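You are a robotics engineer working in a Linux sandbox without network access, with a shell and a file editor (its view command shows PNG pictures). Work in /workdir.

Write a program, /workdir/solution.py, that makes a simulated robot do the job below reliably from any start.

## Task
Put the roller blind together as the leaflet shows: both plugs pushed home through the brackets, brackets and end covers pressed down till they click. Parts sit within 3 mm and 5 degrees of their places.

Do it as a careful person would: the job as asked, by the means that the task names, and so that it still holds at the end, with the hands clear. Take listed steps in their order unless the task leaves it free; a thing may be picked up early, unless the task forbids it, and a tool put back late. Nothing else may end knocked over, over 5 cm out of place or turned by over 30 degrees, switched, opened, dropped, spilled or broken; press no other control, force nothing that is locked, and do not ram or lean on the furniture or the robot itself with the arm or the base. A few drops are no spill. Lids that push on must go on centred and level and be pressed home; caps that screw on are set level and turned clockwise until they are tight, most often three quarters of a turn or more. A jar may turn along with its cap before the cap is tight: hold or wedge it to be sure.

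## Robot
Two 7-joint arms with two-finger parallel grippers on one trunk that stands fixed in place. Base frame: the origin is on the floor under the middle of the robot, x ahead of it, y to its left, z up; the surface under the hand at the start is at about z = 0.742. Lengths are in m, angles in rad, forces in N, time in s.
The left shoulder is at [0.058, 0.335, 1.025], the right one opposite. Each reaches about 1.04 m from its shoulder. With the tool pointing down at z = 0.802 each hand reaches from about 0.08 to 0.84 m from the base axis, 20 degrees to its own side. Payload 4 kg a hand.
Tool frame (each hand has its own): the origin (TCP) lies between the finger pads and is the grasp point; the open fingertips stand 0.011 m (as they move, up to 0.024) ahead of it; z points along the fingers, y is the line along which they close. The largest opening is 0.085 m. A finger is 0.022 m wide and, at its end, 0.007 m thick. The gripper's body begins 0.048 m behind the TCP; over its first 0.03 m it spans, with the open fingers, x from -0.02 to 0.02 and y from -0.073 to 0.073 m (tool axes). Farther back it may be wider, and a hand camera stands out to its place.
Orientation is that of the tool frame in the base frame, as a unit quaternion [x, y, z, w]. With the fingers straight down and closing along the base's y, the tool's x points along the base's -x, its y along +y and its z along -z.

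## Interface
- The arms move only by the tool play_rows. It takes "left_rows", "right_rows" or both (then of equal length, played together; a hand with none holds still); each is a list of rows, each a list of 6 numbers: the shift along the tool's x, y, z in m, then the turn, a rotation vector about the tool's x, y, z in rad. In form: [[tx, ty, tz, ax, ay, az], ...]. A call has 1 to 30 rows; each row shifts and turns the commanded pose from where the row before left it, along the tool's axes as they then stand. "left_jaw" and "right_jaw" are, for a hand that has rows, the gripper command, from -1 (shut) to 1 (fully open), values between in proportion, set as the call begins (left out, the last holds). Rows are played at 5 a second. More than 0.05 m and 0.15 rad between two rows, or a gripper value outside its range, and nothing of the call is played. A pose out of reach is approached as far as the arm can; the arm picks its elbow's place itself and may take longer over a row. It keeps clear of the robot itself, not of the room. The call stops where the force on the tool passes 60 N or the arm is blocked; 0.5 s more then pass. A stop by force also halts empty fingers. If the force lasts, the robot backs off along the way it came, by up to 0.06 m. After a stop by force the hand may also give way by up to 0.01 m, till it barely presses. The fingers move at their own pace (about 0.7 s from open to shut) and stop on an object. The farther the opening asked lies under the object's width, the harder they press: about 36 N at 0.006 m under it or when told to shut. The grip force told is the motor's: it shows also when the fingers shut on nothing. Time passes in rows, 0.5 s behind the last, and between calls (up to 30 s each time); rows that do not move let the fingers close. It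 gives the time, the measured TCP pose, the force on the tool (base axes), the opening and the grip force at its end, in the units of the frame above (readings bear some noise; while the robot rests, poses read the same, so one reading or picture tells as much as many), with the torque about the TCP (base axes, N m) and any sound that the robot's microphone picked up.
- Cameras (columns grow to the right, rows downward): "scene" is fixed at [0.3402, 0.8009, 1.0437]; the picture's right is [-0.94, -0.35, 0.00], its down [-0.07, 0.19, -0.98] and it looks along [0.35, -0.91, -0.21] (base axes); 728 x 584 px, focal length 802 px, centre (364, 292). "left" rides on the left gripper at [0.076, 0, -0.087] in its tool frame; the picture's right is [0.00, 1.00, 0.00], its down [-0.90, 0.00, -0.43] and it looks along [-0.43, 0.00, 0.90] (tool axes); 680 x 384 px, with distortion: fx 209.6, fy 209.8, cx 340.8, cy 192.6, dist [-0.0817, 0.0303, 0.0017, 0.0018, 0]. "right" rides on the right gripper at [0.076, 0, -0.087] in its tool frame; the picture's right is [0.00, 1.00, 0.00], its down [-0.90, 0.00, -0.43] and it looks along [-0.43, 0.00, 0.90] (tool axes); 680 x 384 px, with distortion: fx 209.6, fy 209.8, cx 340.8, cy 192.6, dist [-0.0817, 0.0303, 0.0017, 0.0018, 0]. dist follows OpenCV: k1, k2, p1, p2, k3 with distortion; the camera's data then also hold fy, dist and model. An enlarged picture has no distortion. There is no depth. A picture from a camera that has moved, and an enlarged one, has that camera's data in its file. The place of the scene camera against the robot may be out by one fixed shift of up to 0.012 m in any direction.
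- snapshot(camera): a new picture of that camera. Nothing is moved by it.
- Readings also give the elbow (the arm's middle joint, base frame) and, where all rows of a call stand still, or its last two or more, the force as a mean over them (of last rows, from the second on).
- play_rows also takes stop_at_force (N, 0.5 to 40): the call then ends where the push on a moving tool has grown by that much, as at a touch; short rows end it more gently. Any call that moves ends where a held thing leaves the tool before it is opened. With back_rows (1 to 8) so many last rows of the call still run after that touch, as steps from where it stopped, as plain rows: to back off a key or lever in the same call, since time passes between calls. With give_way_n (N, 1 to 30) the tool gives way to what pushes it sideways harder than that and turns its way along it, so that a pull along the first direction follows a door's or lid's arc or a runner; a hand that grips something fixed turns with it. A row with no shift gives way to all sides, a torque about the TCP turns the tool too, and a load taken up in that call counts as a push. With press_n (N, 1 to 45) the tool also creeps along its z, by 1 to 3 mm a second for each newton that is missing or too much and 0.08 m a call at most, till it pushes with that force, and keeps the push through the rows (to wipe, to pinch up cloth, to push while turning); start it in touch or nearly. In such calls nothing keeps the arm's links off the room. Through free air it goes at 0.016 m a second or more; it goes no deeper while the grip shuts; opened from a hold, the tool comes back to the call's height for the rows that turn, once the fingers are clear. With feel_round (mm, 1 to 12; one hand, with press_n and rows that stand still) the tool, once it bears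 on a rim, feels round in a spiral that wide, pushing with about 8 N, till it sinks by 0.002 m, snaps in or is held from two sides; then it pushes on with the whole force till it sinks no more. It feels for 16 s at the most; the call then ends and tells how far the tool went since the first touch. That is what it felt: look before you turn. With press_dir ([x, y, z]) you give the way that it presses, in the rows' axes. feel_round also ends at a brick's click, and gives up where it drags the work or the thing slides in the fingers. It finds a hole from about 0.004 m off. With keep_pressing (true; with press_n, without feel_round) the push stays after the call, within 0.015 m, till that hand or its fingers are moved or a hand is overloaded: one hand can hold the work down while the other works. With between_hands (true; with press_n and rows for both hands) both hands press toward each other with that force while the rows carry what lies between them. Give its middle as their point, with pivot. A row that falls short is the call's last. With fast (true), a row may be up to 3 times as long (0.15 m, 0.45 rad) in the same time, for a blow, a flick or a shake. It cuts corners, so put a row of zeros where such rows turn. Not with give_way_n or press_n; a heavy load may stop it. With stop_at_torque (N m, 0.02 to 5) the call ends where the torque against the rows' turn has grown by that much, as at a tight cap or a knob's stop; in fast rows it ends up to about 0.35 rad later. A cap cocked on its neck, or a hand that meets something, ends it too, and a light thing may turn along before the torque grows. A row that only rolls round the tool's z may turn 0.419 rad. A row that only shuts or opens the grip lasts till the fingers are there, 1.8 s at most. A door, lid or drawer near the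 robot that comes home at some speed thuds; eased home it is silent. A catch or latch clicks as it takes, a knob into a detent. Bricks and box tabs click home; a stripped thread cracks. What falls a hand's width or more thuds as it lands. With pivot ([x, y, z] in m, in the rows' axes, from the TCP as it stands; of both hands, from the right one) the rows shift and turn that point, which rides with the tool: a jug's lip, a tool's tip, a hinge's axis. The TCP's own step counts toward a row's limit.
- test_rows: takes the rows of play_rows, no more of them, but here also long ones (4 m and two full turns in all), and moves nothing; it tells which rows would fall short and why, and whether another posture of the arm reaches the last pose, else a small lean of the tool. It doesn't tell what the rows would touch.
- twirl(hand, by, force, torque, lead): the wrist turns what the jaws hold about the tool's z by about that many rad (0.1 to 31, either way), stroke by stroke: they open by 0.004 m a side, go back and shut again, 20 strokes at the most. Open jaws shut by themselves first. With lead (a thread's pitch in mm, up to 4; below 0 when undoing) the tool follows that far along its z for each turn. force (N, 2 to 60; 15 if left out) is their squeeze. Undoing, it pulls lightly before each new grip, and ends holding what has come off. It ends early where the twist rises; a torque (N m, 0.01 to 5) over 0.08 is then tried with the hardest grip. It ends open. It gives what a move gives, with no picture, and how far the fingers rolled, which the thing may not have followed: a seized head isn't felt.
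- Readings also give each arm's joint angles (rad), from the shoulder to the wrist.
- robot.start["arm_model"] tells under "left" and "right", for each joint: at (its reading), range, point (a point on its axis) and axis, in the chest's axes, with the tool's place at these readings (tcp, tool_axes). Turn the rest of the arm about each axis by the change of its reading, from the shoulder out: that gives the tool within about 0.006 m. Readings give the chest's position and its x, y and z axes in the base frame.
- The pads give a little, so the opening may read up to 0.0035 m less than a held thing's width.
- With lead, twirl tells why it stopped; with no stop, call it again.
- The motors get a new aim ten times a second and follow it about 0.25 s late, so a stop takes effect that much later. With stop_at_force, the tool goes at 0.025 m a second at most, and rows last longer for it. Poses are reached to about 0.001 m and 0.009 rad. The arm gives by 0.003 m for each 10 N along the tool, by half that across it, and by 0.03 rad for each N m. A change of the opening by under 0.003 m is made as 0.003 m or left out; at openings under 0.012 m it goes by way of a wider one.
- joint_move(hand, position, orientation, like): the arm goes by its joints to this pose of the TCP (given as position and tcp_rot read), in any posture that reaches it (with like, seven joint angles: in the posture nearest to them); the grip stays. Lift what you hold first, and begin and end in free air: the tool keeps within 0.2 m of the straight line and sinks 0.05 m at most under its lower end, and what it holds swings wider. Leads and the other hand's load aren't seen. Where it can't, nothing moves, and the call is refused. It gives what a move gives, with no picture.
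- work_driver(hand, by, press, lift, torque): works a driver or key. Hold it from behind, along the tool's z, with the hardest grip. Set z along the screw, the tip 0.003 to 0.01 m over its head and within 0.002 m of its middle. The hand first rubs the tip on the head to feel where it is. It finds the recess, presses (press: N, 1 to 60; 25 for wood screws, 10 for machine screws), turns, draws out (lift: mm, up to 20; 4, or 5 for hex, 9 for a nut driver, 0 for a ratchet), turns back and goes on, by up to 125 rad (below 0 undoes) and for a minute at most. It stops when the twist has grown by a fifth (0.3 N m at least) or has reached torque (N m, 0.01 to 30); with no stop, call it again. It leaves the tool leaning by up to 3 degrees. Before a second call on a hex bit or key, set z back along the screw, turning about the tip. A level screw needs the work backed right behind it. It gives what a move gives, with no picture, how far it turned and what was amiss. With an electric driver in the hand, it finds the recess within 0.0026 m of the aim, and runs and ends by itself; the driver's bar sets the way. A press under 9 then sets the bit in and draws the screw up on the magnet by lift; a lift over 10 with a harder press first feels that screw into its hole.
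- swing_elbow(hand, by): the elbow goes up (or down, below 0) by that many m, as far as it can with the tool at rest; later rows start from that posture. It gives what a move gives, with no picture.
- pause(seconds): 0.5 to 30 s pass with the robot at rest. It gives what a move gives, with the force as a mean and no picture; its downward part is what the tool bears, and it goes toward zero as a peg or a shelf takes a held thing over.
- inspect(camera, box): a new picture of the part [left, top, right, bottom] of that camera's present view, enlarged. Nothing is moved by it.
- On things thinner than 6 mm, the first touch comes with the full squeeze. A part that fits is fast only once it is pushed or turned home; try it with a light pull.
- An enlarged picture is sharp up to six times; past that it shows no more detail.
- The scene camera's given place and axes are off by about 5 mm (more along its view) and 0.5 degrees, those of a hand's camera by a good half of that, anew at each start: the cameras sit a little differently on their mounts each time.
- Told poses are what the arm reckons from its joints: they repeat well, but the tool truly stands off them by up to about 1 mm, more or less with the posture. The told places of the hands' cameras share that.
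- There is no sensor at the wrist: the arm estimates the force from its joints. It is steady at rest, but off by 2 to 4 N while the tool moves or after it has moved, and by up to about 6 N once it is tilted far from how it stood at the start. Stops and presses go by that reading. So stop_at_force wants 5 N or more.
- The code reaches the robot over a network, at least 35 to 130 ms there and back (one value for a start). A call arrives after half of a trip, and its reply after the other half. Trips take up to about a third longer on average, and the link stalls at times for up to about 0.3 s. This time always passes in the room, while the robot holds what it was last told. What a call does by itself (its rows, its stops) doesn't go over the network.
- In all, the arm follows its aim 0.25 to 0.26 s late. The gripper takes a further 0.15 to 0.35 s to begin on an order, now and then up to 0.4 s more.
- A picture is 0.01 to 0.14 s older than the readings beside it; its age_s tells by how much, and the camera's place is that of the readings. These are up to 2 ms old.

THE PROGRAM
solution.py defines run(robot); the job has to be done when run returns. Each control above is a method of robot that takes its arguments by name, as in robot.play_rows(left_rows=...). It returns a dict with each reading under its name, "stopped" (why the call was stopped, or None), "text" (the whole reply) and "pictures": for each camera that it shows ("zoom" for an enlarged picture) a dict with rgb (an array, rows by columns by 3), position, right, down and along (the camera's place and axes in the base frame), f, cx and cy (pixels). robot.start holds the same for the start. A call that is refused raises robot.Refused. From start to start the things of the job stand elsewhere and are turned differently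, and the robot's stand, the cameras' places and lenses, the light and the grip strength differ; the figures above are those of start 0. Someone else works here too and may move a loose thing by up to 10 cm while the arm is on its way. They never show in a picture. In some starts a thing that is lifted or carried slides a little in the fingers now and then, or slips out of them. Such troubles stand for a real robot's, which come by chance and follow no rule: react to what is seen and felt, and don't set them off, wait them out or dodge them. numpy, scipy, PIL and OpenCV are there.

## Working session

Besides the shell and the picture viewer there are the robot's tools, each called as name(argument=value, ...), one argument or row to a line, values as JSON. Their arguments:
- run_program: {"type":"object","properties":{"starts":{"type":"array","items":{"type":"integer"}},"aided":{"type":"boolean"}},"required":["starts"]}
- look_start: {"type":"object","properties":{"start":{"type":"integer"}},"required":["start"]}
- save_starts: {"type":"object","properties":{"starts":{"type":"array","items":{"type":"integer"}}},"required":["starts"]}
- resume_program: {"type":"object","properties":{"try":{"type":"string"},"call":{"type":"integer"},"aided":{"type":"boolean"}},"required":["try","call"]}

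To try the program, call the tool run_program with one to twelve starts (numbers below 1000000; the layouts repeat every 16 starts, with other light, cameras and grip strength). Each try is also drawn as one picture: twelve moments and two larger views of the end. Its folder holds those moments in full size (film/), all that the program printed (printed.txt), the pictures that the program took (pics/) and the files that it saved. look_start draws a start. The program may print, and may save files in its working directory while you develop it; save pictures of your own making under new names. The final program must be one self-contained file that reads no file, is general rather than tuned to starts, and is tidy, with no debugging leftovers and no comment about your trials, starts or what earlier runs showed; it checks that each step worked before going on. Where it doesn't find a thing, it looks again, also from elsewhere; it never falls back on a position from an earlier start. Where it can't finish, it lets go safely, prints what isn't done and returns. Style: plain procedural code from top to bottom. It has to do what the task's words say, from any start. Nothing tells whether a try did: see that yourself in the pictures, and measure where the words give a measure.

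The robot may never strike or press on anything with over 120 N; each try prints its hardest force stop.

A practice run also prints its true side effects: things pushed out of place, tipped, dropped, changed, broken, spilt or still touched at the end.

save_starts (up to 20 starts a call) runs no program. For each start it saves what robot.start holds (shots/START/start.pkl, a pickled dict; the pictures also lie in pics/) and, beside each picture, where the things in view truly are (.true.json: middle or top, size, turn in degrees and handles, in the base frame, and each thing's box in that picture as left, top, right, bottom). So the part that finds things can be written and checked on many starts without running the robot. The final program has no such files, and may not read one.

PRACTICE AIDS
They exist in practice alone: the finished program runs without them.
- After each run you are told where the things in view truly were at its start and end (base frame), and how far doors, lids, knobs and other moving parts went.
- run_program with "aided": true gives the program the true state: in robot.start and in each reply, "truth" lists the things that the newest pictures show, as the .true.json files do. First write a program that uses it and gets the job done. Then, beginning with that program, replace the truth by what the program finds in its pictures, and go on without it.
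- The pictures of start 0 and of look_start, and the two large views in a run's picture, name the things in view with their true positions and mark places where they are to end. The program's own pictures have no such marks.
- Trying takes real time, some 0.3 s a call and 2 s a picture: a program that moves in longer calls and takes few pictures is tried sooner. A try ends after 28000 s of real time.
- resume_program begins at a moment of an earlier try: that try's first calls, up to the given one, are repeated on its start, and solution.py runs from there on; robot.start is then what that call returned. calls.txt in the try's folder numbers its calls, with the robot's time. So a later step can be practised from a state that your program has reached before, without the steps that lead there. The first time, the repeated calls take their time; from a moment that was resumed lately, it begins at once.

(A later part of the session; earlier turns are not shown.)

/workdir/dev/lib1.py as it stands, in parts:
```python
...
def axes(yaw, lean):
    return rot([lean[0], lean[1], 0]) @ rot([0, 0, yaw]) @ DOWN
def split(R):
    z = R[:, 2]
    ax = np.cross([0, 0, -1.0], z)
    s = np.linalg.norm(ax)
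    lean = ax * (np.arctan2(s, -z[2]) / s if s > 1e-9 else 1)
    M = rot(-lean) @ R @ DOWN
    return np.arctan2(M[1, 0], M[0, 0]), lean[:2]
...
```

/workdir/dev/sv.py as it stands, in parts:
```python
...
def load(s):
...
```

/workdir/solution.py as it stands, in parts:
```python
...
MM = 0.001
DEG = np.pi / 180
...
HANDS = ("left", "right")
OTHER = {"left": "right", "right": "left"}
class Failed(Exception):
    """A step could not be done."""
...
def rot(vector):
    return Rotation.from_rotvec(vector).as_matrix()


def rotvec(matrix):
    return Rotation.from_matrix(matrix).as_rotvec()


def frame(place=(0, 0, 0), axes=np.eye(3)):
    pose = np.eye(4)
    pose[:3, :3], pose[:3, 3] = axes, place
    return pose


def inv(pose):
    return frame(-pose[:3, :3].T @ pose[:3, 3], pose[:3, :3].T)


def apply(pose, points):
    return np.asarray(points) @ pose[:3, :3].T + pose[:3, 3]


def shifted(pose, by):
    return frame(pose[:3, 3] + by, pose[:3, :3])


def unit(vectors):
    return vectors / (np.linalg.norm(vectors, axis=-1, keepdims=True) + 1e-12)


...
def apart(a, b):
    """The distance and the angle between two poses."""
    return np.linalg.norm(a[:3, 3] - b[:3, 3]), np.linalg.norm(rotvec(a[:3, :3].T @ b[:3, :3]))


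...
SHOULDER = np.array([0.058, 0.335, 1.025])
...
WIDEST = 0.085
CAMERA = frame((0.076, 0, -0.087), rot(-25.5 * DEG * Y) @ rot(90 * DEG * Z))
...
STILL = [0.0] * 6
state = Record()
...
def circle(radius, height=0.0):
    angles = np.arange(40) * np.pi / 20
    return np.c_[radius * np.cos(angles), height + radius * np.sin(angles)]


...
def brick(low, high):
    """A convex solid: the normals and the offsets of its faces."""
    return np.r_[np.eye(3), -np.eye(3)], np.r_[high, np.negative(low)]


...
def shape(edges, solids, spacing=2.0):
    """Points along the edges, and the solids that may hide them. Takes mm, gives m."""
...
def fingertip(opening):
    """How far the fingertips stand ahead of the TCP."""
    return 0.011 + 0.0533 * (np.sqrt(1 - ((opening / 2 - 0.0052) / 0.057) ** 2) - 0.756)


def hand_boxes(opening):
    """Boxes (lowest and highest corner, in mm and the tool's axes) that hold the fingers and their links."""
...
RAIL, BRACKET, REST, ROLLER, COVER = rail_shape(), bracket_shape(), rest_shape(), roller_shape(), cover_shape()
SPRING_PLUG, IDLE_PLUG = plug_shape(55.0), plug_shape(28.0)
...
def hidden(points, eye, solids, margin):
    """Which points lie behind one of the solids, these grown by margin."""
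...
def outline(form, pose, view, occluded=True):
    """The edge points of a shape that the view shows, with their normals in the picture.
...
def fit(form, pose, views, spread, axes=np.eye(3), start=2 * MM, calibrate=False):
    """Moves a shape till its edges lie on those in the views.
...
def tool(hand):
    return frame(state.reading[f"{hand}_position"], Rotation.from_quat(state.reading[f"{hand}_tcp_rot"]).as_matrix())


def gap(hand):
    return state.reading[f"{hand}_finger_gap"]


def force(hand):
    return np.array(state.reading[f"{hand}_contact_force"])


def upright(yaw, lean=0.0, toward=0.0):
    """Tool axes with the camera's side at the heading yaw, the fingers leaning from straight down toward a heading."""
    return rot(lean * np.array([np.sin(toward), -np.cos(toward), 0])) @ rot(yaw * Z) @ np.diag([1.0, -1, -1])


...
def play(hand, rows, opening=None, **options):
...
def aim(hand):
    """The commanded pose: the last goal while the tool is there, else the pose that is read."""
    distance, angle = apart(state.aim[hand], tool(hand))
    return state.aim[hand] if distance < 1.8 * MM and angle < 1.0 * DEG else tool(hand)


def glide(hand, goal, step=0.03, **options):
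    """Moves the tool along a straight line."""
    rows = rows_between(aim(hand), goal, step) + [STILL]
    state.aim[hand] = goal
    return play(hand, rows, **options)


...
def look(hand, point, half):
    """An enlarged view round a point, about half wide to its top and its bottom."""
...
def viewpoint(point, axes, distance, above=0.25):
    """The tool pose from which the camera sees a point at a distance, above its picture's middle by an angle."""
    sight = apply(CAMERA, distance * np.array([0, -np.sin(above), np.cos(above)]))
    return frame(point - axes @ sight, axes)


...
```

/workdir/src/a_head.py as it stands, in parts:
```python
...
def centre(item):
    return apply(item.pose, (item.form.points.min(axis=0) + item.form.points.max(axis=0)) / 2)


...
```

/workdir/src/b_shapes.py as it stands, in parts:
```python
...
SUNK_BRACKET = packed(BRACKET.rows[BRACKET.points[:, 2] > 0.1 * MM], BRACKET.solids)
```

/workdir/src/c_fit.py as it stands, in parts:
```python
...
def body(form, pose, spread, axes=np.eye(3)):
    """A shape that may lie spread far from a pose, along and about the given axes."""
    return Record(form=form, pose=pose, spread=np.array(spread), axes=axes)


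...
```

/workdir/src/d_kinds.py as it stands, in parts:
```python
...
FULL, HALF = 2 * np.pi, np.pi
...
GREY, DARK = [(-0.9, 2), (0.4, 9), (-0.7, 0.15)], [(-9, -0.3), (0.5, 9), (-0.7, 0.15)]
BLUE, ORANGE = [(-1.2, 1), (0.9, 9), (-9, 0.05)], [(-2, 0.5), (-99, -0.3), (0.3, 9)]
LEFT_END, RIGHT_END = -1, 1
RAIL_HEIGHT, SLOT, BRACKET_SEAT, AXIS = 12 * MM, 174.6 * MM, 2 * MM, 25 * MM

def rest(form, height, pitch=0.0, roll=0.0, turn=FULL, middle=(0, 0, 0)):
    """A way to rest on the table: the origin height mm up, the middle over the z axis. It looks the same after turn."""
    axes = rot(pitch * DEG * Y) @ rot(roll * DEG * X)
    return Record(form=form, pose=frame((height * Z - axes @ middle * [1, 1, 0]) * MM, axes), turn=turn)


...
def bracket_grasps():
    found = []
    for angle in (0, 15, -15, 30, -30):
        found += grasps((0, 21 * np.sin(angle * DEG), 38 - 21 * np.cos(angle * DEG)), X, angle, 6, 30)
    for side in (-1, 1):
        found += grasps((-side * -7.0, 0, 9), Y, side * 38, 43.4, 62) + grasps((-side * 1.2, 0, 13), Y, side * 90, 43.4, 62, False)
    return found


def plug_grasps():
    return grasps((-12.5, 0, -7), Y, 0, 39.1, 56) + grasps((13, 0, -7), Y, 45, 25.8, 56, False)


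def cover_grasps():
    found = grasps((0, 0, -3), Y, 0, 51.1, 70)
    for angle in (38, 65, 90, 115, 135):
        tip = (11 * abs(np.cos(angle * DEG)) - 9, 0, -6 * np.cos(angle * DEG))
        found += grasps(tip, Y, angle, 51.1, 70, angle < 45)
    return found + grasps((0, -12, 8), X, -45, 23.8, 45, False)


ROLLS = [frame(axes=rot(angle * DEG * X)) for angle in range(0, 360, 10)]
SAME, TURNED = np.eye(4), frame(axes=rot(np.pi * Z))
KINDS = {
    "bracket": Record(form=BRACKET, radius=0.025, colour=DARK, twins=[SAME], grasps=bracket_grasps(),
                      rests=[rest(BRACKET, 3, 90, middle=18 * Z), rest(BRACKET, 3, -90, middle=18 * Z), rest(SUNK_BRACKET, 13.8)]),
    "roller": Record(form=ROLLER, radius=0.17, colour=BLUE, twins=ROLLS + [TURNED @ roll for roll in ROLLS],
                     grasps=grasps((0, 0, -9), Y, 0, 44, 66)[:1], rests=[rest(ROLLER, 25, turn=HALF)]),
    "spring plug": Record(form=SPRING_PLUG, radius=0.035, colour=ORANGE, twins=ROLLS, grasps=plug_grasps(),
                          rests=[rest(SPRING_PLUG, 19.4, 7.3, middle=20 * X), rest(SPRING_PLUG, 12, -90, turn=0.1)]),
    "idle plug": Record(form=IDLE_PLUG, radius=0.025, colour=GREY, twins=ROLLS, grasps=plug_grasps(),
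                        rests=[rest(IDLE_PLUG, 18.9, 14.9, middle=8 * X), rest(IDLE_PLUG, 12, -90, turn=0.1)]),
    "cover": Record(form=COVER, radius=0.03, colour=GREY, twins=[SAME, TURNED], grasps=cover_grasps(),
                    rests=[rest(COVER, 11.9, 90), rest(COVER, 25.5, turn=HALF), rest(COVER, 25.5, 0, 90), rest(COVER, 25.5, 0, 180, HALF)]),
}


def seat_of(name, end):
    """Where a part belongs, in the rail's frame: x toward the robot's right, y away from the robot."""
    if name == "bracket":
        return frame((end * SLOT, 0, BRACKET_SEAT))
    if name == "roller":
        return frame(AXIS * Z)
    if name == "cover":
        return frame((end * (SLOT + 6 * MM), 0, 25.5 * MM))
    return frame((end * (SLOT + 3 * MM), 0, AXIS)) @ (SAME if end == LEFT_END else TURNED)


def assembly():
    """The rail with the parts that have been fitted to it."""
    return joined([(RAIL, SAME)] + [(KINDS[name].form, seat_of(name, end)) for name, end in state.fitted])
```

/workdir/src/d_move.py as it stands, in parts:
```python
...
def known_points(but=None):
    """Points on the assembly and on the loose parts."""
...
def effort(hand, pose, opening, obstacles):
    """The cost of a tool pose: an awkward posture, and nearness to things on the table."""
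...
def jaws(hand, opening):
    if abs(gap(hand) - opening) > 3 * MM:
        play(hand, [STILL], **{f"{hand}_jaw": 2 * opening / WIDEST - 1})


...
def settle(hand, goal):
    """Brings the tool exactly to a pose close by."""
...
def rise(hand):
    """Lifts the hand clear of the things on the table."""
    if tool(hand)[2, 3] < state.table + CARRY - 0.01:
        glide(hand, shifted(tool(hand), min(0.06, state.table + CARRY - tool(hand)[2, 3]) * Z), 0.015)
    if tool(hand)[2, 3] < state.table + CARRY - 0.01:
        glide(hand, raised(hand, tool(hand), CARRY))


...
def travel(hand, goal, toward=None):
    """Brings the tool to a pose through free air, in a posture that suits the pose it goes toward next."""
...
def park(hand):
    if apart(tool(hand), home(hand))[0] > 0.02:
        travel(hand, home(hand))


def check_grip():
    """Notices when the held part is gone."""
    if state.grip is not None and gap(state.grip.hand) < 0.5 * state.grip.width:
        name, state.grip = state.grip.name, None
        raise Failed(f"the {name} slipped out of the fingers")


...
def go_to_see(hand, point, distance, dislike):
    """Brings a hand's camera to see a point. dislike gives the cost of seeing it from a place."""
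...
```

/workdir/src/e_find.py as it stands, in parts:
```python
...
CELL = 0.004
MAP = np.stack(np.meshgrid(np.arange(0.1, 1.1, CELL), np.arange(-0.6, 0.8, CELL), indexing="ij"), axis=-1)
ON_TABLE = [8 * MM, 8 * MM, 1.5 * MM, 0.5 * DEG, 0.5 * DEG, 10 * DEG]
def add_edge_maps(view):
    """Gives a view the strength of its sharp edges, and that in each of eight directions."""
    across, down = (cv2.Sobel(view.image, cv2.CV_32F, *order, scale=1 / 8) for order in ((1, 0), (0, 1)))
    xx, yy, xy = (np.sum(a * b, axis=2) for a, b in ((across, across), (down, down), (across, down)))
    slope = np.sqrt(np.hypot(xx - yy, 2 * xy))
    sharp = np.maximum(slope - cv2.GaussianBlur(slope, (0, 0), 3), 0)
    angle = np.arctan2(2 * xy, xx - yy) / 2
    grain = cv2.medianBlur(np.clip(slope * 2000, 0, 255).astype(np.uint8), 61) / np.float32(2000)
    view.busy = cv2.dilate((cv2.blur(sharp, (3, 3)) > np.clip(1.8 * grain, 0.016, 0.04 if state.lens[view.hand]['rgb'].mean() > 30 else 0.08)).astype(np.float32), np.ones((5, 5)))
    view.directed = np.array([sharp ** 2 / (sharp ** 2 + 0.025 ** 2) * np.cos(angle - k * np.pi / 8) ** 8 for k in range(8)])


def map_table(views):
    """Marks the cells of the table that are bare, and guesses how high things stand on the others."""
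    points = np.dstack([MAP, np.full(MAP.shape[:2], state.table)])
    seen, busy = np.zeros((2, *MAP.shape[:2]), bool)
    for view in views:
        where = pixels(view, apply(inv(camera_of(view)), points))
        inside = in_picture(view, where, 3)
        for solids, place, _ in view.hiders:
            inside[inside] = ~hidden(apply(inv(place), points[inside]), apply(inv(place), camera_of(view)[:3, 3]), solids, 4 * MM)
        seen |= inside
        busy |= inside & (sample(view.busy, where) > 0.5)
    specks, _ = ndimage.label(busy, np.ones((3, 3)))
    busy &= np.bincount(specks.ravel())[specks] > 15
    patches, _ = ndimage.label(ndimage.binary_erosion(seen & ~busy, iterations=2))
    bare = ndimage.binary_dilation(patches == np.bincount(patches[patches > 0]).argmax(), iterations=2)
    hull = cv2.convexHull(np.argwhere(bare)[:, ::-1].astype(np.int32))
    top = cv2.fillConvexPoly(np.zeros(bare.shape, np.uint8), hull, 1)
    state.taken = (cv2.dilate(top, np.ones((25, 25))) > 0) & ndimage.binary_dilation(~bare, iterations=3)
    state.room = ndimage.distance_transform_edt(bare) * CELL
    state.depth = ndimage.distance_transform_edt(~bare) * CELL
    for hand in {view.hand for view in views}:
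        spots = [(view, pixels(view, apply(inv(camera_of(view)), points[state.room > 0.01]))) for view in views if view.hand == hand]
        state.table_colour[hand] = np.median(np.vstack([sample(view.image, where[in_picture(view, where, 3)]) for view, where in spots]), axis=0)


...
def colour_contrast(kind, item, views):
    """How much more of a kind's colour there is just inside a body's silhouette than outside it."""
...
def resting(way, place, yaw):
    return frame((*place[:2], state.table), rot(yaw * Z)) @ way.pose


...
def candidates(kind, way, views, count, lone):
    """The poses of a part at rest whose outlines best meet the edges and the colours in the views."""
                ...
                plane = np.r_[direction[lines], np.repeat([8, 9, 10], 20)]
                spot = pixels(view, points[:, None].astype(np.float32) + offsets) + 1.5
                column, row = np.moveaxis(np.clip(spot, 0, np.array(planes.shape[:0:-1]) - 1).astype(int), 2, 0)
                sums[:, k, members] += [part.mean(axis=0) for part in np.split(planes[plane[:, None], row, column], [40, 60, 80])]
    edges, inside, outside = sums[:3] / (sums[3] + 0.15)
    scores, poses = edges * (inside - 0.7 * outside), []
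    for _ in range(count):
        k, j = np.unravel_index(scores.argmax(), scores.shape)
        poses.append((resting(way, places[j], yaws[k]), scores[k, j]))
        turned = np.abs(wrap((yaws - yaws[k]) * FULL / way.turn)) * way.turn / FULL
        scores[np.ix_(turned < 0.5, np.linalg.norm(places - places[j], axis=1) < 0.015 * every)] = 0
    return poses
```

```bash
cd /workdir && python3 - <<'E'
p='/workdir/src/d_kinds.py'; s=open(p).read()
s=s.replace('(-side * -7.0, 0, 9)','(side * 7.3, 0, 9)').replace('grasps((0, -12, 8), X','grasps((0, 11, 11), X').replace('grasps((13, 0, -7), Y, 45','grasps((14, 0, -2), Y, 45')
s=s.replace('''def rest(form, height, pitch=0.0, roll=0.0, turn=FULL, middle=(0, 0, 0)):
    """A way to rest on the table: the origin height mm up, the middle over the z axis. It looks the same after turn."""''','''def rest(form, height, pitch=0.0, roll=0.0, turn=FULL, middle=(0, 0, 0), lay=False):
    """A way to rest on the table: the origin height mm up, the middle over the z axis.
    It looks the same after turn. With lay, the part may be put down that way."""''')
s=s.replace('axes), turn=turn)','axes), turn=turn, lay=lay)')
a=s.index('KINDS = {'); b=s.index('def seat_of')
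s=s[:a]+'''KINDS = {
    "bracket": Record(form=BRACKET, radius=0.025, colour=DARK, twins=[SAME], grasps=bracket_grasps(),
                      rests=[rest(SUNK_BRACKET, 13.8)] + [rest(BRACKET, 3, pitch, middle=18 * Z, lay=True) for pitch in (90, -90)]),
    "roller": Record(form=ROLLER, radius=0.17, colour=BLUE, twins=ROLLS + [TURNED @ roll for roll in ROLLS],
                     grasps=grasps((0, 0, -9), Y, 0, 44, 66)[:1], rests=[rest(ROLLER, 25, turn=HALF)]),
    "spring plug": Record(form=SPRING_PLUG, radius=0.035, colour=ORANGE, twins=ROLLS, grasps=plug_grasps(),
                          rests=[rest(SPRING_PLUG, 19.4, 7.3, middle=20 * X, lay=True), rest(SPRING_PLUG, 12, -90, turn=0.1)]),
    "idle plug": Record(form=IDLE_PLUG, radius=0.025, colour=GREY, twins=ROLLS, grasps=plug_grasps(),
                        rests=[rest(IDLE_PLUG, 18.9, 14.9, middle=8 * X, lay=True), rest(IDLE_PLUG, 12, -90, turn=0.1)]),
    "cover": Record(form=COVER, radius=0.03, colour=GREY, twins=[SAME, TURNED], grasps=cover_grasps(),
                    rests=[rest(COVER, 11.9, 90, lay=True), rest(COVER, 25.5, turn=HALF, lay=True),
                           rest(COVER, 25.5, 0, 90), rest(COVER, 25.5, 0, 180, HALF)]),
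}
STEPS = [("bracket", LEFT_END), ("bracket", RIGHT_END), ("roller", 0), ("spring plug", LEFT_END), ("idle plug", RIGHT_END),
         ("cover", LEFT_END), ("cover", RIGHT_END)]


'''+s[b:]
open(p,'w').write(s)

p='/workdir/src/e_find.py'; s=open(p).read()
s=s.replace('''def map_table(views):
    """Marks the cells of the table that are bare, and guesses how high things stand on the others."""''','''def map_table(views, known=()):
    """Marks the cells of the table that are bare, and guesses how high unknown things stand on the others."""''')
s=s.replace('''        for solids, place, _ in view.hiders:
''','''        for solids, place, *_ in view.hiders + [(item.form.solids, item.pose) for item in known]:
''')
s=s.replace('''    state.depth = ndimage.distance_transform_edt(~bare) * CELL
''','''    behind = MAP[..., 0] > 0.6 if state.rail is None else apply(inv(state.rail), points)[..., 1] > 0.05
    state.heights = np.minimum(1.7 * ndimage.distance_transform_edt(~bare) * CELL, np.where(behind, 0.27, 0.05))
''')
s+='''

def search(kind, way, views, count, lone):
    """Parts that rest in a way, as fitted to the views, each with its merit."""
    found = []
    for pose in candidates(kind, way, views, count, lone):
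        unsure = np.multiply(ON_TABLE, [1, 1, 2 if state.rail is not None else 10, 1, 1, 1])
        part = fit([body(way.form, pose, unsure)], views, 4 * MM if kind.radius < 0.1 else 11 * MM)
        part.way, part.merit = way, part.share ** 2 * max(colour_contrast(kind, part, views), 0) ** 0.7
        found.append(part)
    for view in views:
        view.shift = SAME
    return found


def find_rail(views):
    """The assembly's pose, with x toward the robot's right."""
    way = rest(assembly(), RAIL_HEIGHT / MM, turn=FULL if state.fitted else HALF)
    found = search(Record(radius=0.2, colour=GREY), way, views, 6, False)
    for rail in found:
        rail.pose = rail.pose @ (TURNED if rail.pose[1, 0] > 0 and not state.fitted else SAME)
    best = max(found, key=lambda rail: rail.share * (rail.pose[1, 0] < 0))
    note('rail', [(round(r.share, 2), centre(r)[:2].round(2)) for r in found])
    if best.share < 0.55:
        raise Failed("the rail is not to be seen")
    return best.pose


def calibrate(hand):
    """Corrects a hand camera's mount from views of the rail's near end, and takes the table's height from them."""
    side, obstacles = SIDE[hand], known_points()
    end = apply(state.rail, (-side * 0.17, 0, 0))
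    park(OTHER[hand])
    travel(hand, viewpoint(apply(state.rail, (-side * 0.08, 0, 0)), upright(0, 0.15), 0.33))
    views = [look(hand, state.rail[:3, 3], 0.14)]
    rail = fit([body(RAIL, state.rail, [0.01, 0.01, 0.01, 0.05 * DEG, 0.05 * DEG, 3 * DEG])], views, 6 * MM)
    for yaw, lean, toward in ((side * 2.4, 0.35, 0), (side * 1.7, 0.25, -side * 1.5), (0, 0.1, 0), (-side * 1.7, 0.25, side * 1.5)):
        pose = viewpoint(end, upright(yaw, lean, toward), 0.21)
        if effort(hand, pose, WIDEST, obstacles) < 3:
            travel(hand, pose)
            views.append(look(hand, end, 0.05))
    for start in (6 * MM, 2 * MM):
        rail = fit([body(RAIL, rail.pose, [0.01, 0.01, 0.01, 0.05 * DEG, 0.05 * DEG, 3 * DEG])], views, start, (hand,))
    note('calibrated', hand, len(views), rail.share, show(rail.pose), show(state.mount[hand]))
    if rail.share < 0.6:
        state.mount[hand] = SAME
        raise Failed("the rail is not where it was")
    state.rail, state.levels[hand] = rail.pose, rail.pose[2, 3] - RAIL_HEIGHT
    state.table = np.mean(list(state.levels.values()))


def wanted(name):
    """How many parts of a kind still lie loose."""
    held = state.grip is not None and state.grip.name == name
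    return sum(step[0] == name and step not in state.fitted for step in STEPS) - held


def loose_parts():
    return [part for name, parts in state.found.items() for part in parts[:wanted(name)]]


def survey():
    """Looks over the table with both hands and finds the rail and the loose parts. Each survey looks from other places."""
    aside = 0.04 * np.array([np.sin(2.4 * state.surveys), np.sin(1.5 * state.surveys), 0])
    state.surveys += 1
    views = []
    for hand in HANDS:
        rise(hand)
    for x in (0.34, 0.52, 0.70):
        for hand, y in (("right", -0.09), ("left", 0.35)):
            travel(hand, viewpoint(np.array([x, y, state.table]) + aside, upright(0, 0.2), 0.36))
        views += [look(hand, np.array([x, y, state.table]) + aside, 0.16) for hand, y in (("left", 0.35), ("right", -0.09))]
    for view in views:
        add_edge_maps(view)
    map_table(views)
    state.found, state.rail = {}, find_rail(views)
    if len(state.levels) < 2:
        map_table(views, [Record(form=RAIL, pose=state.rail)])
        for hand in HANDS:
            calibrate(hand)
    map_table(views)
    for name, kind in KINDS.items():
        state.found[name] = []
        for lone in (kind.radius < 0.1, False):
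            if sum(part.merit > 0.25 for part in state.found[name]) < wanted(name):
                parts = [part for way in kind.rests for part in search(kind, way, views, 4 * wanted(name), lone)]
                state.found[name] = distinct(state.found[name] + parts, name)
        note(name, [(round(p.share, 2), round(p.merit, 2), kind.rests.index(p.way), centre(p)[:2].round(3)) for p in state.found[name][:4]])
    map_table(views, [Record(form=assembly(), pose=state.rail)] + loose_parts())


def distinct(parts, name):
    """The likely ones among parts, best first, without doubles and without those that are fitted."""
    kept = []
    taken = [centre(Record(form=KINDS[step[0]].form, pose=state.rail @ seat_of(*step))) for step in state.fitted]
    for part in sorted(parts, key=lambda part: -part.merit):
        if part.merit > 0.15 and all(np.linalg.norm(centre(part) - place) > 0.025 for place in taken):
            part.name = name
            kept.append(part)
            taken.append(centre(part))
    return kept
'''
s=s.replace("poses.append((resting(way, places[j], yaws[k]), scores[k, j]))","poses.append(resting(way, places[j], yaws[k]))")
s=s.replace('''    view.busy = cv2.dilate((cv2.blur(sharp, (3, 3)) > np.clip(1.8 * grain, 0.016, 0.04 if state.lens[view.hand]['rgb'].mean() > 30 else 0.08)).astype(np.float32), np.ones((5, 5)))
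''','''    least = np.clip(1.8 * grain, 0.016, 0.04 if state.lens[view.hand]["rgb"].mean() > 30 else 0.08)
    view.busy = cv2.dilate(np.float32(cv2.blur(sharp, (3, 3)) > least), np.ones((5, 5)))
''')
s=s.replace("kind.rests.index(p.way)","[w is p.way for w in kind.rests].index(True)")
open(p,'w').write(s)
E
cat > src/f_handle.py <<'E'

# ---------------------------------------------------------------- taking parts up and putting them down

def easiest(hand, name, pose, held, opening, obstacles):
    """The cost and the pose of the easiest of a part's twins for a hand that holds it as held."""
    poses = [pose @ twin for twin in KINDS[name].twins]
    costs = [effort(hand, twin @ inv(held), opening, obstacles) for twin in poses]
    return min(costs), poses[int(np.argmin(costs))]


def holds_at(name, pose, obstacles, options):
    """For each option (hand, grasp) that can hold a part at a pose: the cost and the part's twin."""
    found = {key: easiest(key[0], name, pose, inv(KINDS[name].grasps[key[1]].pose), KINDS[name].grasps[key[1]].opening, obstacles)
             for key in options}
    return {key: value for key, value in found.items() if value[0] < np.inf}


def free_spots(name):
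    """Bare places on the table with room for a part and the fingers, away from the rail's ends."""
    places, room = MAP[::10, ::10].reshape(-1, 2), state.room[::10, ::10].ravel()
    beside = np.abs(apply(inv(state.rail), np.c_[places, room])[:, 1]) > 0.07
    merit = np.where((room > KINDS[name].radius + 0.005) & beside & (np.abs(places[:, 0] - 0.52) < 0.24), np.minimum(room, 0.08), 0)
    merit *= np.linalg.norm(places - state.rail[:2, 3], axis=1) < 0.5
    return [(places[k], 25 * (0.08 - merit[k])) for k in np.argsort(-merit)[:70] if merit[k] > 0]


def fitting_hands(name, end):
    return ["left" if end == LEFT_END else "right"] if "plug" in name else HANDS


def lay_options(name, end, obstacles):
    """Poses on the table, each with the cost of taking the part from there to its seat."""
    options = [(hand, k) for hand in fitting_hands(name, end) for k, grasp in enumerate(KINDS[name].grasps) if grasp.seats]
    at_seat = holds_at(name, state.rail @ seat_of(name, end), obstacles, options)
    found = []
    for way in (way for way in KINDS[name].rests if way.lay):
        for (place, crowding), yaw in itertools.product(free_spots(name), np.arange(0, way.turn, 30 * DEG)):
            pose = resting(way, place, yaw)
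            costs = [cost + at_seat[key][0] for key, (cost, _) in holds_at(name, pose, obstacles, at_seat).items()]
            if costs:
                found.append(Record(cost=min(costs) + crowding, pose=pose, way=way))
    return at_seat, sorted(found, key=lambda option: option.cost)


def plan_pick(part, end):
    """Chooses hand and grasp: one that seats the part, or one that lays it down to be taken again."""
    name, kind, obstacles = part.name, KINDS[part.name], known_points(but=part)
    at_pick = holds_at(name, part.pose, obstacles, itertools.product(HANDS, range(len(kind.grasps))))
    direct = [key for key in at_pick if key[0] in fitting_hands(name, end) and kind.grasps[key[1]].seats]
    at_seat = holds_at(name, state.rail @ seat_of(name, end), obstacles, direct)
    plans = [(at_pick[key][0] + cost, key, None) for key, (cost, _) in at_seat.items()]
    if at_pick and min([plan[0] for plan in plans], default=np.inf) > min(cost for cost, _ in at_pick.values()) + 2.0:
        for option in lay_options(name, end, obstacles)[1][:120]:
            plans += [(at_pick[key][0] + 0.5 * cost + option.cost + 1.0, key, option)
                      for key, (cost, _) in holds_at(name, option.pose, obstacles, at_pick).items()]
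    if not plans:
        raise Failed(f"the {name} is out of reach")
    cost, (hand, k), lay = min(plans, key=lambda plan: plan[0])
    note('plan', name, hand, k, 'cost %.2f pick %.2f' % (cost, at_pick[hand, k][0]), lay and show(lay.pose))
    return Record(hand=hand, grasp=kind.grasps[k], twin=inv(part.pose) @ at_pick[hand, k][1], lay=lay)


def refind(part, hand, start):
    """Corrects a loose part's pose by a close look. Tells whether it is there."""
    view = look(hand, centre(part), min(KINDS[part.name].radius + 0.02, 0.12))
    view.hiders += [(assembly().solids, state.rail, MM)] + [(other.form.solids, other.pose, MM) for other in loose_parts() if other is not part]
    loose = [10 * MM, 10 * MM, 3 * MM if part.name == "roller" else 0.6 * MM, DEG, DEG, 15 * DEG]
    seen = max((fit([body(part.form, part.pose, loose)], [view], reach) for reach in (start, 3 * start)), key=lambda item: item.share)
    note('refind', part.name, hand, '%.2f' % seen.share, dd(seen.pose, part.pose), true_off(part.name, seen)); dump('refind', view, [seen])
    part.pose = seen.pose
    return seen.share > 0.62


def confirmed_part(name, end):
    """The loose part of a kind that is nearest to an end of the rail, once a slanted close look has shown it."""
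    while len(state.found.get(name, [])) >= 1:
        part = max(state.found[name][:wanted(name)], key=lambda part: end * apply(inv(state.rail), centre(part))[0])
        place = centre(part)
        hand = min(HANDS, key=lambda hand: np.linalg.norm(place - apply(shifted(SAME, 0.1 * Y), SHOULDER * [1, SIDE[hand], 1])))
        park(OTHER[hand])
        slanted = unit(np.array([0.5, 0.5, 0]) @ part.pose[:3, :3].T * [1, 1, 0])
        go_to_see(hand, place, 0.22, lambda eye: 2 * abs(unit(eye - place)[2] - 0.85) - 2 * min(abs(unit(eye - place) @ part.pose[:3, 0]), 0.35))
        if refind(part, hand, 3 * MM):
            return part
        state.found[name] = [other for other in state.found[name] if other is not part and other.merit > 0.25]
    raise Failed(f"no {name} is to be seen")


def pick(part, plan):
    hand, grasp = plan.hand, plan.grasp
    park(OTHER[hand])
    rise(hand)
    jaws(hand, grasp.opening)
    goal = part.pose @ plan.twin @ grasp.pose
    travel(hand, shifted(goal, 0.06 * Z), goal)
    if not refind(part, hand, 2 * MM):
        raise Failed(f"the {part.name} is not where it was")
    goal = part.pose @ plan.twin @ grasp.pose
    glide(hand, shifted(goal, 0.045 * Z))
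    glide(hand, goal, 0.005, stop_at_force=10)
    told('down', hand, goal)
    if apart(tool(hand), goal)[0] > 4 * MM:
        raise Failed(f"the fingers met something over the {part.name}")
    jaws(hand, 0)
    told('grip', hand, goal)
    if not -4 * MM < gap(hand) - grasp.width < 2 * MM:
        jaws(hand, grasp.opening)
        raise Failed(f"the fingers missed the {part.name}")
    held = inv(tool(hand)) @ part.pose @ plan.twin
    held[1, 3] -= (held @ grasp.pose)[1, 3]
    state.grip = Record(hand=hand, name=part.name, form=KINDS[part.name].form, held=held, width=grasp.width, opening=grasp.opening)
    state.found[part.name] = [other for other in state.found[part.name] if other is not part]
    glide(hand, shifted(goal, 0.02 * Z), 0.005)
    rise(hand)
    check_grip()


def release():
    grip, state.grip = state.grip, None
    jaws(grip.hand, grip.opening)


def lay_down(lay):
    """Sets the held part down on the table."""
    grip = state.grip
    pose = easiest(grip.hand, grip.name, lay.pose, grip.held, grip.opening, known_points())[1]
    goal = pose @ inv(grip.held)
    travel(grip.hand, shifted(goal, 0.025 * Z), goal)
    check_grip()
    glide(grip.hand, shifted(goal, 0.3 * MM * Z), 0.002, stop_at_force=6)
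    told('laid', grip.hand, goal)
    release()
    state.found[grip.name].insert(0, Record(name=grip.name, form=lay.way.form, pose=lay.pose, way=lay.way, merit=1.0))
    rise(grip.hand)


def fetch(name, end):
    """Ends with a part in a grasp in which it can be fitted."""
    part = confirmed_part(name, end)
    for _ in range(3):
        plan = plan_pick(part, end)
        pick(part, plan)
        if plan.lay is None:
            return
        lay_down(plan.lay)
        part = state.found[name][0]
        if not refind(part, plan.hand, 3 * MM):
            raise Failed(f"the {name} did not stay where it was laid")
    raise Failed(f"the {name} can't be taken the right way")
E
cat > src/g_steps.py <<'E'

# ---------------------------------------------------------------- fitting the parts

IN_HAND = [3 * MM, 0.6 * MM, 3 * MM, DEG, 6 * DEG, DEG]
RAIL_PLAY = [4 * MM, 4 * MM, 0.8 * MM, 0.1 * DEG, 0.1 * DEG, 0.7 * DEG]


def work_spot(name, end):
    """The point that has to be seen while a part goes in, in the base frame."""
    along, height = {"bracket": (SLOT, 0.02), "roller": (SLOT - 0.01, 0.04), "cover": (SLOT + 0.006, 0.05)}.get(name, (SLOT + 0.02, AXIS))
    return apply(state.rail, (end * along, 0, height))


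def bring_helper(end):
    """Brings the free hand's camera to where it sees the held part and its seat across the holding hand's view."""
    grip = state.grip
    spot, holder = work_spot(grip.name, end), tool(grip.hand)
    own_sight = unit(apply(holder, CAMERA[:3, 3]) - spot)
    points = apply(holder @ grip.held, grip.form.points[::10])
    points = apply(inv(holder), points[np.linalg.norm(points - spot, axis=1) < 0.09])
    solids = [brick(*box) for box in hand_boxes(gap(grip.hand))]
    telling = {"bracket": (X, 0.5), "roller": (Y, 0.75), "cover": (Y, 0.65)}.get(grip.name, (Y, 0.7))

    def dislike(eye):
        sight = unit(eye - spot)
        return (4 * hidden(points, apply(inv(holder), eye), solids, 3 * MM).mean() + 2 * (sight @ own_sight) ** 2
                + 3 * max(telling[1] - abs(sight @ state.rail[:3, :3] @ telling[0]), 0))

    go_to_see(OTHER[grip.hand], spot, 0.27, dislike)


def measure(end, start):
    """Finds how the part lies in the hand and where the assembly is, from both hands' cameras."""
    grip = state.grip
    check_grip()
    spot, holder = work_spot(grip.name, end), tool(grip.hand)
    wide = grip.name == "roller"
    views = [look(grip.hand, holder[:3, 3] if wide else spot, 0.1 if wide else 0.05), look(OTHER[grip.hand], spot, 0.06)]
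    best = None
    for reach in (start, 2.5 * start, 0.4 * start):
        bodies = [body(grip.form, holder @ grip.held, IN_HAND, holder[:3, :3]), body(assembly(), state.rail, RAIL_PLAY)]
        fit(bodies, views, reach)
        if best is None or sum(item.share for item in bodies) > sum(item.share for item in best):
            best = bodies
    part, rail = best
    note('measure %.2f %.2f' % (part.share, rail.share), 'held', dd(inv(holder) @ part.pose, grip.held), 'rail', dd(rail.pose @ frame((end * SLOT, 0, 0)), state.rail @ frame((end * SLOT, 0, 0))), 'doubt', part.doubt * 1e3)
    for view in views: dump('measure', view, best)
    if rail.share < 0.5:
        raise Failed("the rail is not where it was")
    if part.share < 0.4:
        raise Failed(f"the {grip.name} is not to be seen in the hand")
    grip.held, state.rail = inv(holder) @ part.pose, rail.pose


def over_seat(seat, offset):
    """The tool pose that holds the part at an offset from its seat, both in the rail's frame."""
    pose = state.rail @ shifted(seat, offset)
    if "plug" in state.grip.name or state.grip.name == "roller":
        across = pose[:3, :3].T @ state.grip.level @ state.grip.held[:3, 1]
        pose = pose @ frame(axes=rot(np.arctan2(across[2], across[1]) * X))
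    return pose @ inv(state.grip.held)


def approach(name, end, entry):
    """Carries the held part to where it enters, an offset from its seat. Gives the seat's twin that it aims at."""
    grip = state.grip
    cost, pose = easiest(grip.hand, name, state.rail @ seat_of(name, end), grip.held, grip.opening, known_points())
    if cost == np.inf:
        raise Failed(f"the {name} can't be fitted as it is held")
    seat, grip.level = inv(state.rail) @ pose, (pose @ inv(grip.held))[:3, :3]
    clear = entry + 0.012 * unit(entry) + 0.006 * Z
    park(OTHER[grip.hand])
    travel(grip.hand, over_seat(seat, clear), pose @ inv(grip.held))
    bring_helper(end or -SIDE[OTHER[grip.hand]])
    measure(end or -SIDE[OTHER[grip.hand]], 3 * MM)
    return seat


def align(seat, end, entry):
    grip = state.grip
    for _ in range(4):
        goal = over_seat(seat, entry)
        glide(grip.hand, goal, 0.01)
        settle(grip.hand, goal)
        measure(end or -SIDE[OTHER[grip.hand]], 1.2 * MM)
        if apart(goal, over_seat(seat, entry))[0] < 0.8 * MM:
            break
    settle(grip.hand, over_seat(seat, entry))


def short_of(seat):
    """Where the held part is against its seat, in the rail's axes."""
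    return (inv(state.rail) @ tool(state.grip.hand) @ state.grip.held)[:3, 3] - seat[:3, 3]


def feed(hand, by, limit=7):
    """Moves the tool slowly by a step given in the rail's axes, till it touches."""
    return glide(hand, shifted(aim(hand), state.rail[:3, :3] @ by), 1.2 * MM, stop_at_force=limit)


def press(hand, direction, newtons, rows=8, **options):
    """Presses along a direction given in the rail's axes."""
    way = tool(hand)[:3, :3].T @ state.rail[:3, :3] @ direction
    play(hand, [STILL] * rows, press_n=newtons, press_dir=way.tolist(), **options)
    state.aim[hand] = tool(hand)


def fingertip_pose(hand, place, yaws):
    """The easiest upright pose of a hand with its shut fingertips at a place in the rail's frame."""
    poses = [state.rail @ frame(place + fingertip(0) * Z, upright(yaw)) for yaw in yaws]
    obstacles = known_points()
    return min(poses, key=lambda pose: effort(hand, shifted(pose, 0.03 * Z), 0.0, obstacles))


def press_down(hand, end, top):
    """Presses on the top of a part with the shut fingertips till it clicks."""
    rise(hand)
    jaws(hand, 0)
    goal = fingertip_pose(hand, top, np.arange(4) * HALF / 2)
    travel(hand, shifted(goal, 0.02 * Z), goal)
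    feed(hand, -0.022 * Z)
    told('tip touch', hand, goal)
    clicks = state.clicks
    for newtons in (20, 32, 45):
        if state.clicks == clicks:
            press(hand, -Z, newtons)
            told('tip press %d' % newtons, hand, goal)
    glide(hand, shifted(tool(hand), 0.05 * Z), 0.01)


def inspect_seat(name, end, hand):
    """How far a part is from its seat, seen by both hands: a shift in the rail's axes and a turn."""
    spot = apply(state.rail, ((end or -SIDE[OTHER[hand]]) * SLOT, 0, AXIS))
    views = [look(hand, spot, 0.055), look(OTHER[hand], spot, 0.055)]
    seat = seat_of(name, end)
    part, rail = bodies = [body(KINDS[name].form, state.rail @ seat, [4 * MM] * 3 + [3 * DEG] * 3), body(assembly(), state.rail, RAIL_PLAY)]
    fit(bodies, views, 3 * MM)
    note('seated %.2f %.2f' % (part.share, rail.share), dd(inv(rail.pose) @ part.pose, seat), 'clicks', state.clicks)
    for view in views: dump('seated', view, bodies)
    state.rail = rail.pose


def fit_bracket(end):
    hand, entry = state.grip.hand, 0.011 * Z
    seat = approach("bracket", end, entry)
    align(seat, end, entry)
    feed(hand, -entry - MM * Z)
    told('fed', hand); note(short_of(seat) * 1e3)
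    clicks = state.clicks
    for newtons in (10, 16, 24):
        if state.clicks == clicks:
            press(hand, -Z, newtons)
            told('press %d' % newtons, hand); note(short_of(seat) * 1e3)
    press(hand, -Z, 2, 5)
    release()
    glide(hand, shifted(tool(hand), 0.06 * Z), 0.015)
    inspect_seat("bracket", end, hand)
    if state.clicks == clicks:
        press_down(hand, end, np.array([end * SLOT, 0, 0.0467]))
        inspect_seat("bracket", end, hand)


def fit_roller(end):
    hand, entry = state.grip.hand, 0.04 * Z
    seat = approach("roller", end, entry)
    align(seat, end, entry)
    feed(hand, -entry - MM * Z, 6)
    told('fed', hand); note(short_of(seat) * 1e3)
    release()
    glide(hand, shifted(tool(hand), 0.08 * Z), 0.015)
    inspect_seat("roller", end, hand)


def fit_plug(end):
    hand, name = state.grip.hand, state.grip.name
    entry = end * (state.grip.form.points[:, 0].max() + 3 * MM) * X
    seat = approach(name, end, entry)
    align(seat, end, entry)
    feed(hand, -entry - end * MM * X, 6)
    told('fed', hand); note(short_of(seat) * 1e3)
    measure(end, 4 * MM); note(short_of(seat) * 1e3)
    other = OTHER[hand]
    rise(other)
    jaws(other, 0)
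    back = SLOT + 3 * MM + 11 * MM + (12 * MM if name == "idle plug" else 0)
    goal = fingertip_pose(other, np.array([-end * (back + 5 * MM), 0, 0.008]), (0, HALF))
    travel(other, shifted(goal, 0.05 * Z), goal)
    glide(other, goal, 0.005, stop_at_force=10)
    feed(other, end * 4 * MM * X)
    told('backing', other, goal)
    clicks = state.clicks
    for newtons in (10, 16, 24, 32):
        if state.clicks == clicks:
            press(hand, -end * X, newtons, 10)
            told('press %d' % newtons, hand); told('back', other, goal); note(short_of(seat) * 1e3)
    press(hand, -end * X, 2, 5)
    glide(other, shifted(goal, -end * 3 * MM * state.rail[:3, 0]))
    release()
    glide(hand, shifted(tool(hand), 0.07 * Z), 0.015)
    rise(other)
    jaws(other, WIDEST)
    spot = work_spot(name, end)
    go_to_see(other, spot, 0.27, lambda eye: -3 * abs(unit(eye - spot) @ state.rail[:3, 1]))
    inspect_seat(name, end, hand)


def fit_cover(end):
    hand, entry = state.grip.hand, 0.05 * Z
    seat = approach("cover", end, entry)
    align(seat, end, entry)
    feed(hand, -entry - MM * Z)
    told('fed', hand); note(short_of(seat) * 1e3)
    measure(end, 2 * MM); note(short_of(seat) * 1e3)
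    clicks = state.clicks
    for newtons in (10, 16, 24):
        if state.clicks == clicks:
            press(hand, -Z, newtons)
            told('press %d' % newtons, hand); note(short_of(seat) * 1e3)
    press(hand, -Z, 2, 5)
    release()
    glide(hand, shifted(tool(hand), 0.07 * Z), 0.015)
    inspect_seat("cover", end, hand)
    if state.clicks == clicks:
        press_down(hand, end, np.array([end * (SLOT + 6 * MM), 0, 0.051]))
        inspect_seat("cover", end, hand)


FITTERS = {"bracket": fit_bracket, "roller": fit_roller, "spring plug": fit_plug, "idle plug": fit_plug, "cover": fit_cover}


def do_step(name, end):
    """Fetches and fits a part. After a mishap it looks the table over again and tries anew."""
    for attempt in range(ATTEMPTS):
        try:
            if attempt > 0 or state.rail is None:
                survey()
            if state.grip is None:
                fetch(name, end)
            FITTERS[name](end)
            state.fitted.append((name, end))
            checkpoint()
            return
        except (Failed, state.robot.Refused) as trouble:
            print(f"{name}: {trouble}")
            if state.grip is not None and gap(state.grip.hand) < 0.5 * state.grip.width:
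                state.grip = None
    raise Failed(f"the {name} is not fitted")


ATTEMPTS = 3


def run(robot):
    vars(state).update(robot=robot, reading=robot.start, lens=robot.start["pictures"], mount={hand: SAME for hand in HANDS},
                       table=0.742, levels={}, table_colour={}, heights=np.zeros(MAP.shape[:2]), rail=None, found={},
                       fitted=[], grip=None, clicks=0, surveys=0)
    state.aim = {hand: tool(hand) for hand in HANDS}
    restore()
    try:
        for step in STEPS:
            if step not in state.fitted:
                do_step(*step)
    except Failed as trouble:
        print(trouble)
    for hand in HANDS:
        park(hand)
E
cat > dev/dbg.py <<'E'

import pickle, os
np.set_printoptions(suppress=True, precision=2, linewidth=200, legacy='1.25')
_n = [0, 0]
_log = open('log.txt', 'w')
def note(*a):
    print('[%d %.0fs]' % (_n[1], state.reading['time']), *[round(x, 2) if isinstance(x, float) else x for x in a], file=_log, flush=True)
_print = print
def print(*a, **k):
    _print(*a, **k)
    if 'file' not in k: note('!!!', *a)
def show(T): return '%s %s' % (np.round(T[:3, 3] * 1e3, 1), np.round(Rotation.from_matrix(T[:3, :3]).as_euler('ZYX', degrees=True), 1))
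def dd(A, B): return '%s%s' % (np.round((A[:3, 3] - B[:3, 3]) * 1e3, 1), np.round(np.degrees(rotvec(A[:3, :3] @ B[:3, :3].T)), 1))
def to_bgr(view):
    l, b, r = np.moveaxis(view.image, 2, 0); b = b / 3; r = r / 2
    m = l - b / 3
    return np.clip(np.exp(np.dstack([m + b, m - r / 2, m + r / 2])) - 12, 0, 255).astype(np.uint8)
def dump(tag, view, items):
    im = to_bgr(view); im = np.clip(im * (125 / max(im.mean(), 60)), 0, 255).astype(np.uint8).copy()
    for k, item in enumerate(items):
        e = outline(item.form, item.pose, view, view.hiders + [(o.form.solids, o.pose, 0.3 * MM) for o in items if o is not item])
        for w in e.where:
            cv2.circle(im, (int(w[0] * 16), int(w[1] * 16)), 12, (0, 0, 255) if k == 0 else (0, 255, 255), -1, cv2.LINE_AA, 4)
    _n[0] += 1
    cv2.putText(im, '%d %s c%d %s' % (_n[0], tag, _n[1], view.hand), (4, 14), 0, 0.5, (255, 255, 255))
    cv2.imwrite('dbg_%03d_c%03d_%s.jpg' % (_n[0], _n[1], tag.replace(' ', '_')), im)
def told(tag, hand, goal=None):
    r = state.reading
    extra = [l[:70] for l in r['text'].split('\n') if not l.startswith(('left_', 'right_', 'chest', 'time', 'left joints', 'right joints'))]
    note(tag, dd(tool(hand), goal) if goal is not None else '', 'F', force(hand), 'gap', gap(hand) * 1e3, *extra)
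_truth = {}
def true_off(name, item):
    T = [t for t in _truth.get('all', []) if t['name'].endswith(name)]
    if not T: return ''
    d = min((centre(item) - t['centre'] for t in T), key=np.linalg.norm)
    return 'true%s' % np.round(d * 1e3, 1)
_act = act
def act(name, **arguments):
    _n[1] += 1
    try: reply = _act(name, **arguments)
    except state.robot.Refused as e:
        note('REFUSED', name, str(e)[:200]); raise
    if reply.get('truth'): _truth['all'] = reply['truth']
    odd = [l for l in reply['text'].split('\n') if l.startswith('heard') or ('stopped' in l and 'as was asked' not in l) or 'short' in l]
    if odd: note('  *', name, *[l[:110] for l in odd])
    return reply
def checkpoint():
    note('CHECKPOINT', state.fitted[-1])
    keep = {k: v for k, v in vars(state).items() if k not in ('robot', 'reading')}
    keep['found'] = {n: [(p.pose, [w is p.way for w in KINDS[n].rests].index(True), p.merit) for p in ps] for n, ps in state.found.items()}
    keep['lens'] = {h: dict(state.lens[h], rgb=np.broadcast_to(np.float32(state.lens[h]['rgb'].mean()), (384, 680, 3))) for h in HANDS}
    keep['calls'] = _n[1]
    pickle.dump(keep, open('state_%d.pkl' % len(state.fitted), 'wb'))
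def restore():
    if RESUME:
        import base64, zlib
        keep = pickle.loads(zlib.decompress(base64.b64decode(RESUME)))
        keep['found'] = {n: [Record(name=n, pose=p, way=KINDS[n].rests[w], form=KINDS[n].rests[w].form, merit=m) for p, w, m in ps] for n, ps in keep['found'].items()}
        _n[1] = keep.pop('calls'); vars(state).update(keep)
E
cat > dev/build.py <<'E'
import sys, glob, base64, zlib, pickle, numpy as np
src = ''.join(open(f).read() for f in sorted(glob.glob('/workdir/src/[a-y]_*.py'))) + open('/workdir/dev/dbg.py').read()
r = None
if len(sys.argv) > 1:
    k = pickle.load(open(sys.argv[1], 'rb')); print('resume at call', k['calls'])
    for n in ('room', 'heights'): k[n] = k[n].astype(np.float32).round(3)
    r = base64.b64encode(zlib.compress(pickle.dumps(k), 9)).decode()
open('/workdir/solution.py', 'w').write(src + '\nRESUME = %r\n' % r)
E
sed -i 's/        slanted = unit.*\n//' src/f_handle.py; sed -i '/        slanted = unit/d' src/f_handle.py; python3 dev/build.py && cd /tmp && python3 -c "exec(open('/workdir/solution.py').read())" && (python3 -m pyflakes /workdir/solution.py 2>&1 | head)
```

```text
python3.13: No module named pyflakes
```

run_program(
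  starts=[1],
  aided=true,
)

```text
start 1: the program crashed; ended at 596 s after 263 calls; force stops 0; side effects: blind spring plug is still touched; picture: runs/013_start1/film.png
truly, at the start (base frame, m): blind rail middle [0.539, 0.136, 0.757], turned -96.0 degrees; blind roller middle [0.384, 0.105, 0.776], turned -100.0 degrees; spring plug middle [0.563, 0.407, 0.765], turned -131.0 degrees; idle plug middle [0.496, -0.106, 0.765], turned 17.0 degrees; blind bracket middle [0.638, 0.232, 0.779], turned -91.0 degrees; blind bracket middle [0.637, 0.182, 0.779], turned -91.0 degrees; end cover middle [0.637, 0.014, 0.76], turned 104.0 degrees; end cover middle [0.567, -0.196, 0.76], turned -149.0 degrees; plug rest middle [0.428, -0.137, 0.756], turned 84.0 degrees; plug rest middle [0.48, 0.372, 0.756], turned 84.0 degrees; backup power module middle [0.397, -0.297, 0.766], turned -96.0 degrees; data module middle [0.486, -0.306, 0.766], turned -96.0 degrees; switch module middle [0.576, -0.315, 0.766], turned -96.0 degrees; bracket rest middle [0.638, 0.207, 0.754], turned -91.0 degrees; network module middle [0.389, -0.376, 0.766], turned -96.0 degrees; power module middle [0.478, -0.386, 0.766], turned -96.0 degrees
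truly, at the end (base frame, m): blind rail middle [0.539, 0.084, 0.757], turned -96.0 degrees; blind roller middle [0.539, 0.084, 0.782], turned -96.0 degrees; spring plug middle [0.446, 0.288, 0.968], turned -96.0 degrees; idle plug middle [0.495, -0.145, 0.765], turned -18.0 degrees; blind bracket middle [0.559, 0.257, 0.779], turned -96.0 degrees; blind bracket middle [0.52, -0.089, 0.779], turned -96.0 degrees; end cover middle [0.637, 0.014, 0.76], turned 104.0 degrees; end cover middle [0.567, -0.196, 0.76], turned -149.0 degrees; roller rest middle [0.385, 0.104, 0.753], turned -100.0 degrees; plug rest middle [0.48, 0.372, 0.756], turned 84.0 degrees; bracket rest middle [0.637, 0.206, 0.754], turned -90.0 degrees; plug rest middle [0.428, -0.137, 0.756], turned 84.0 degrees
spring plug: the spring plug slipped out of the fingers
spring plug: the spring plug slipped out of the fingers
spring plug: the rail is not where it was
the spring plug is not fitted
Traceback (most recent call last):
  File "solution.py", line 1399, in run
    park(hand)
    ~~~~^^^^^^
  File "solution.py", line 703, in park
    travel(hand, home(hand))
    ~~~~~~^^^^^^^^^^^^^^^^^^
  File "solution.py", line 695, in travel
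    raise Failed(f"the {hand} arm finds no way")
<run_path>.Failed: the left arm finds no way
```

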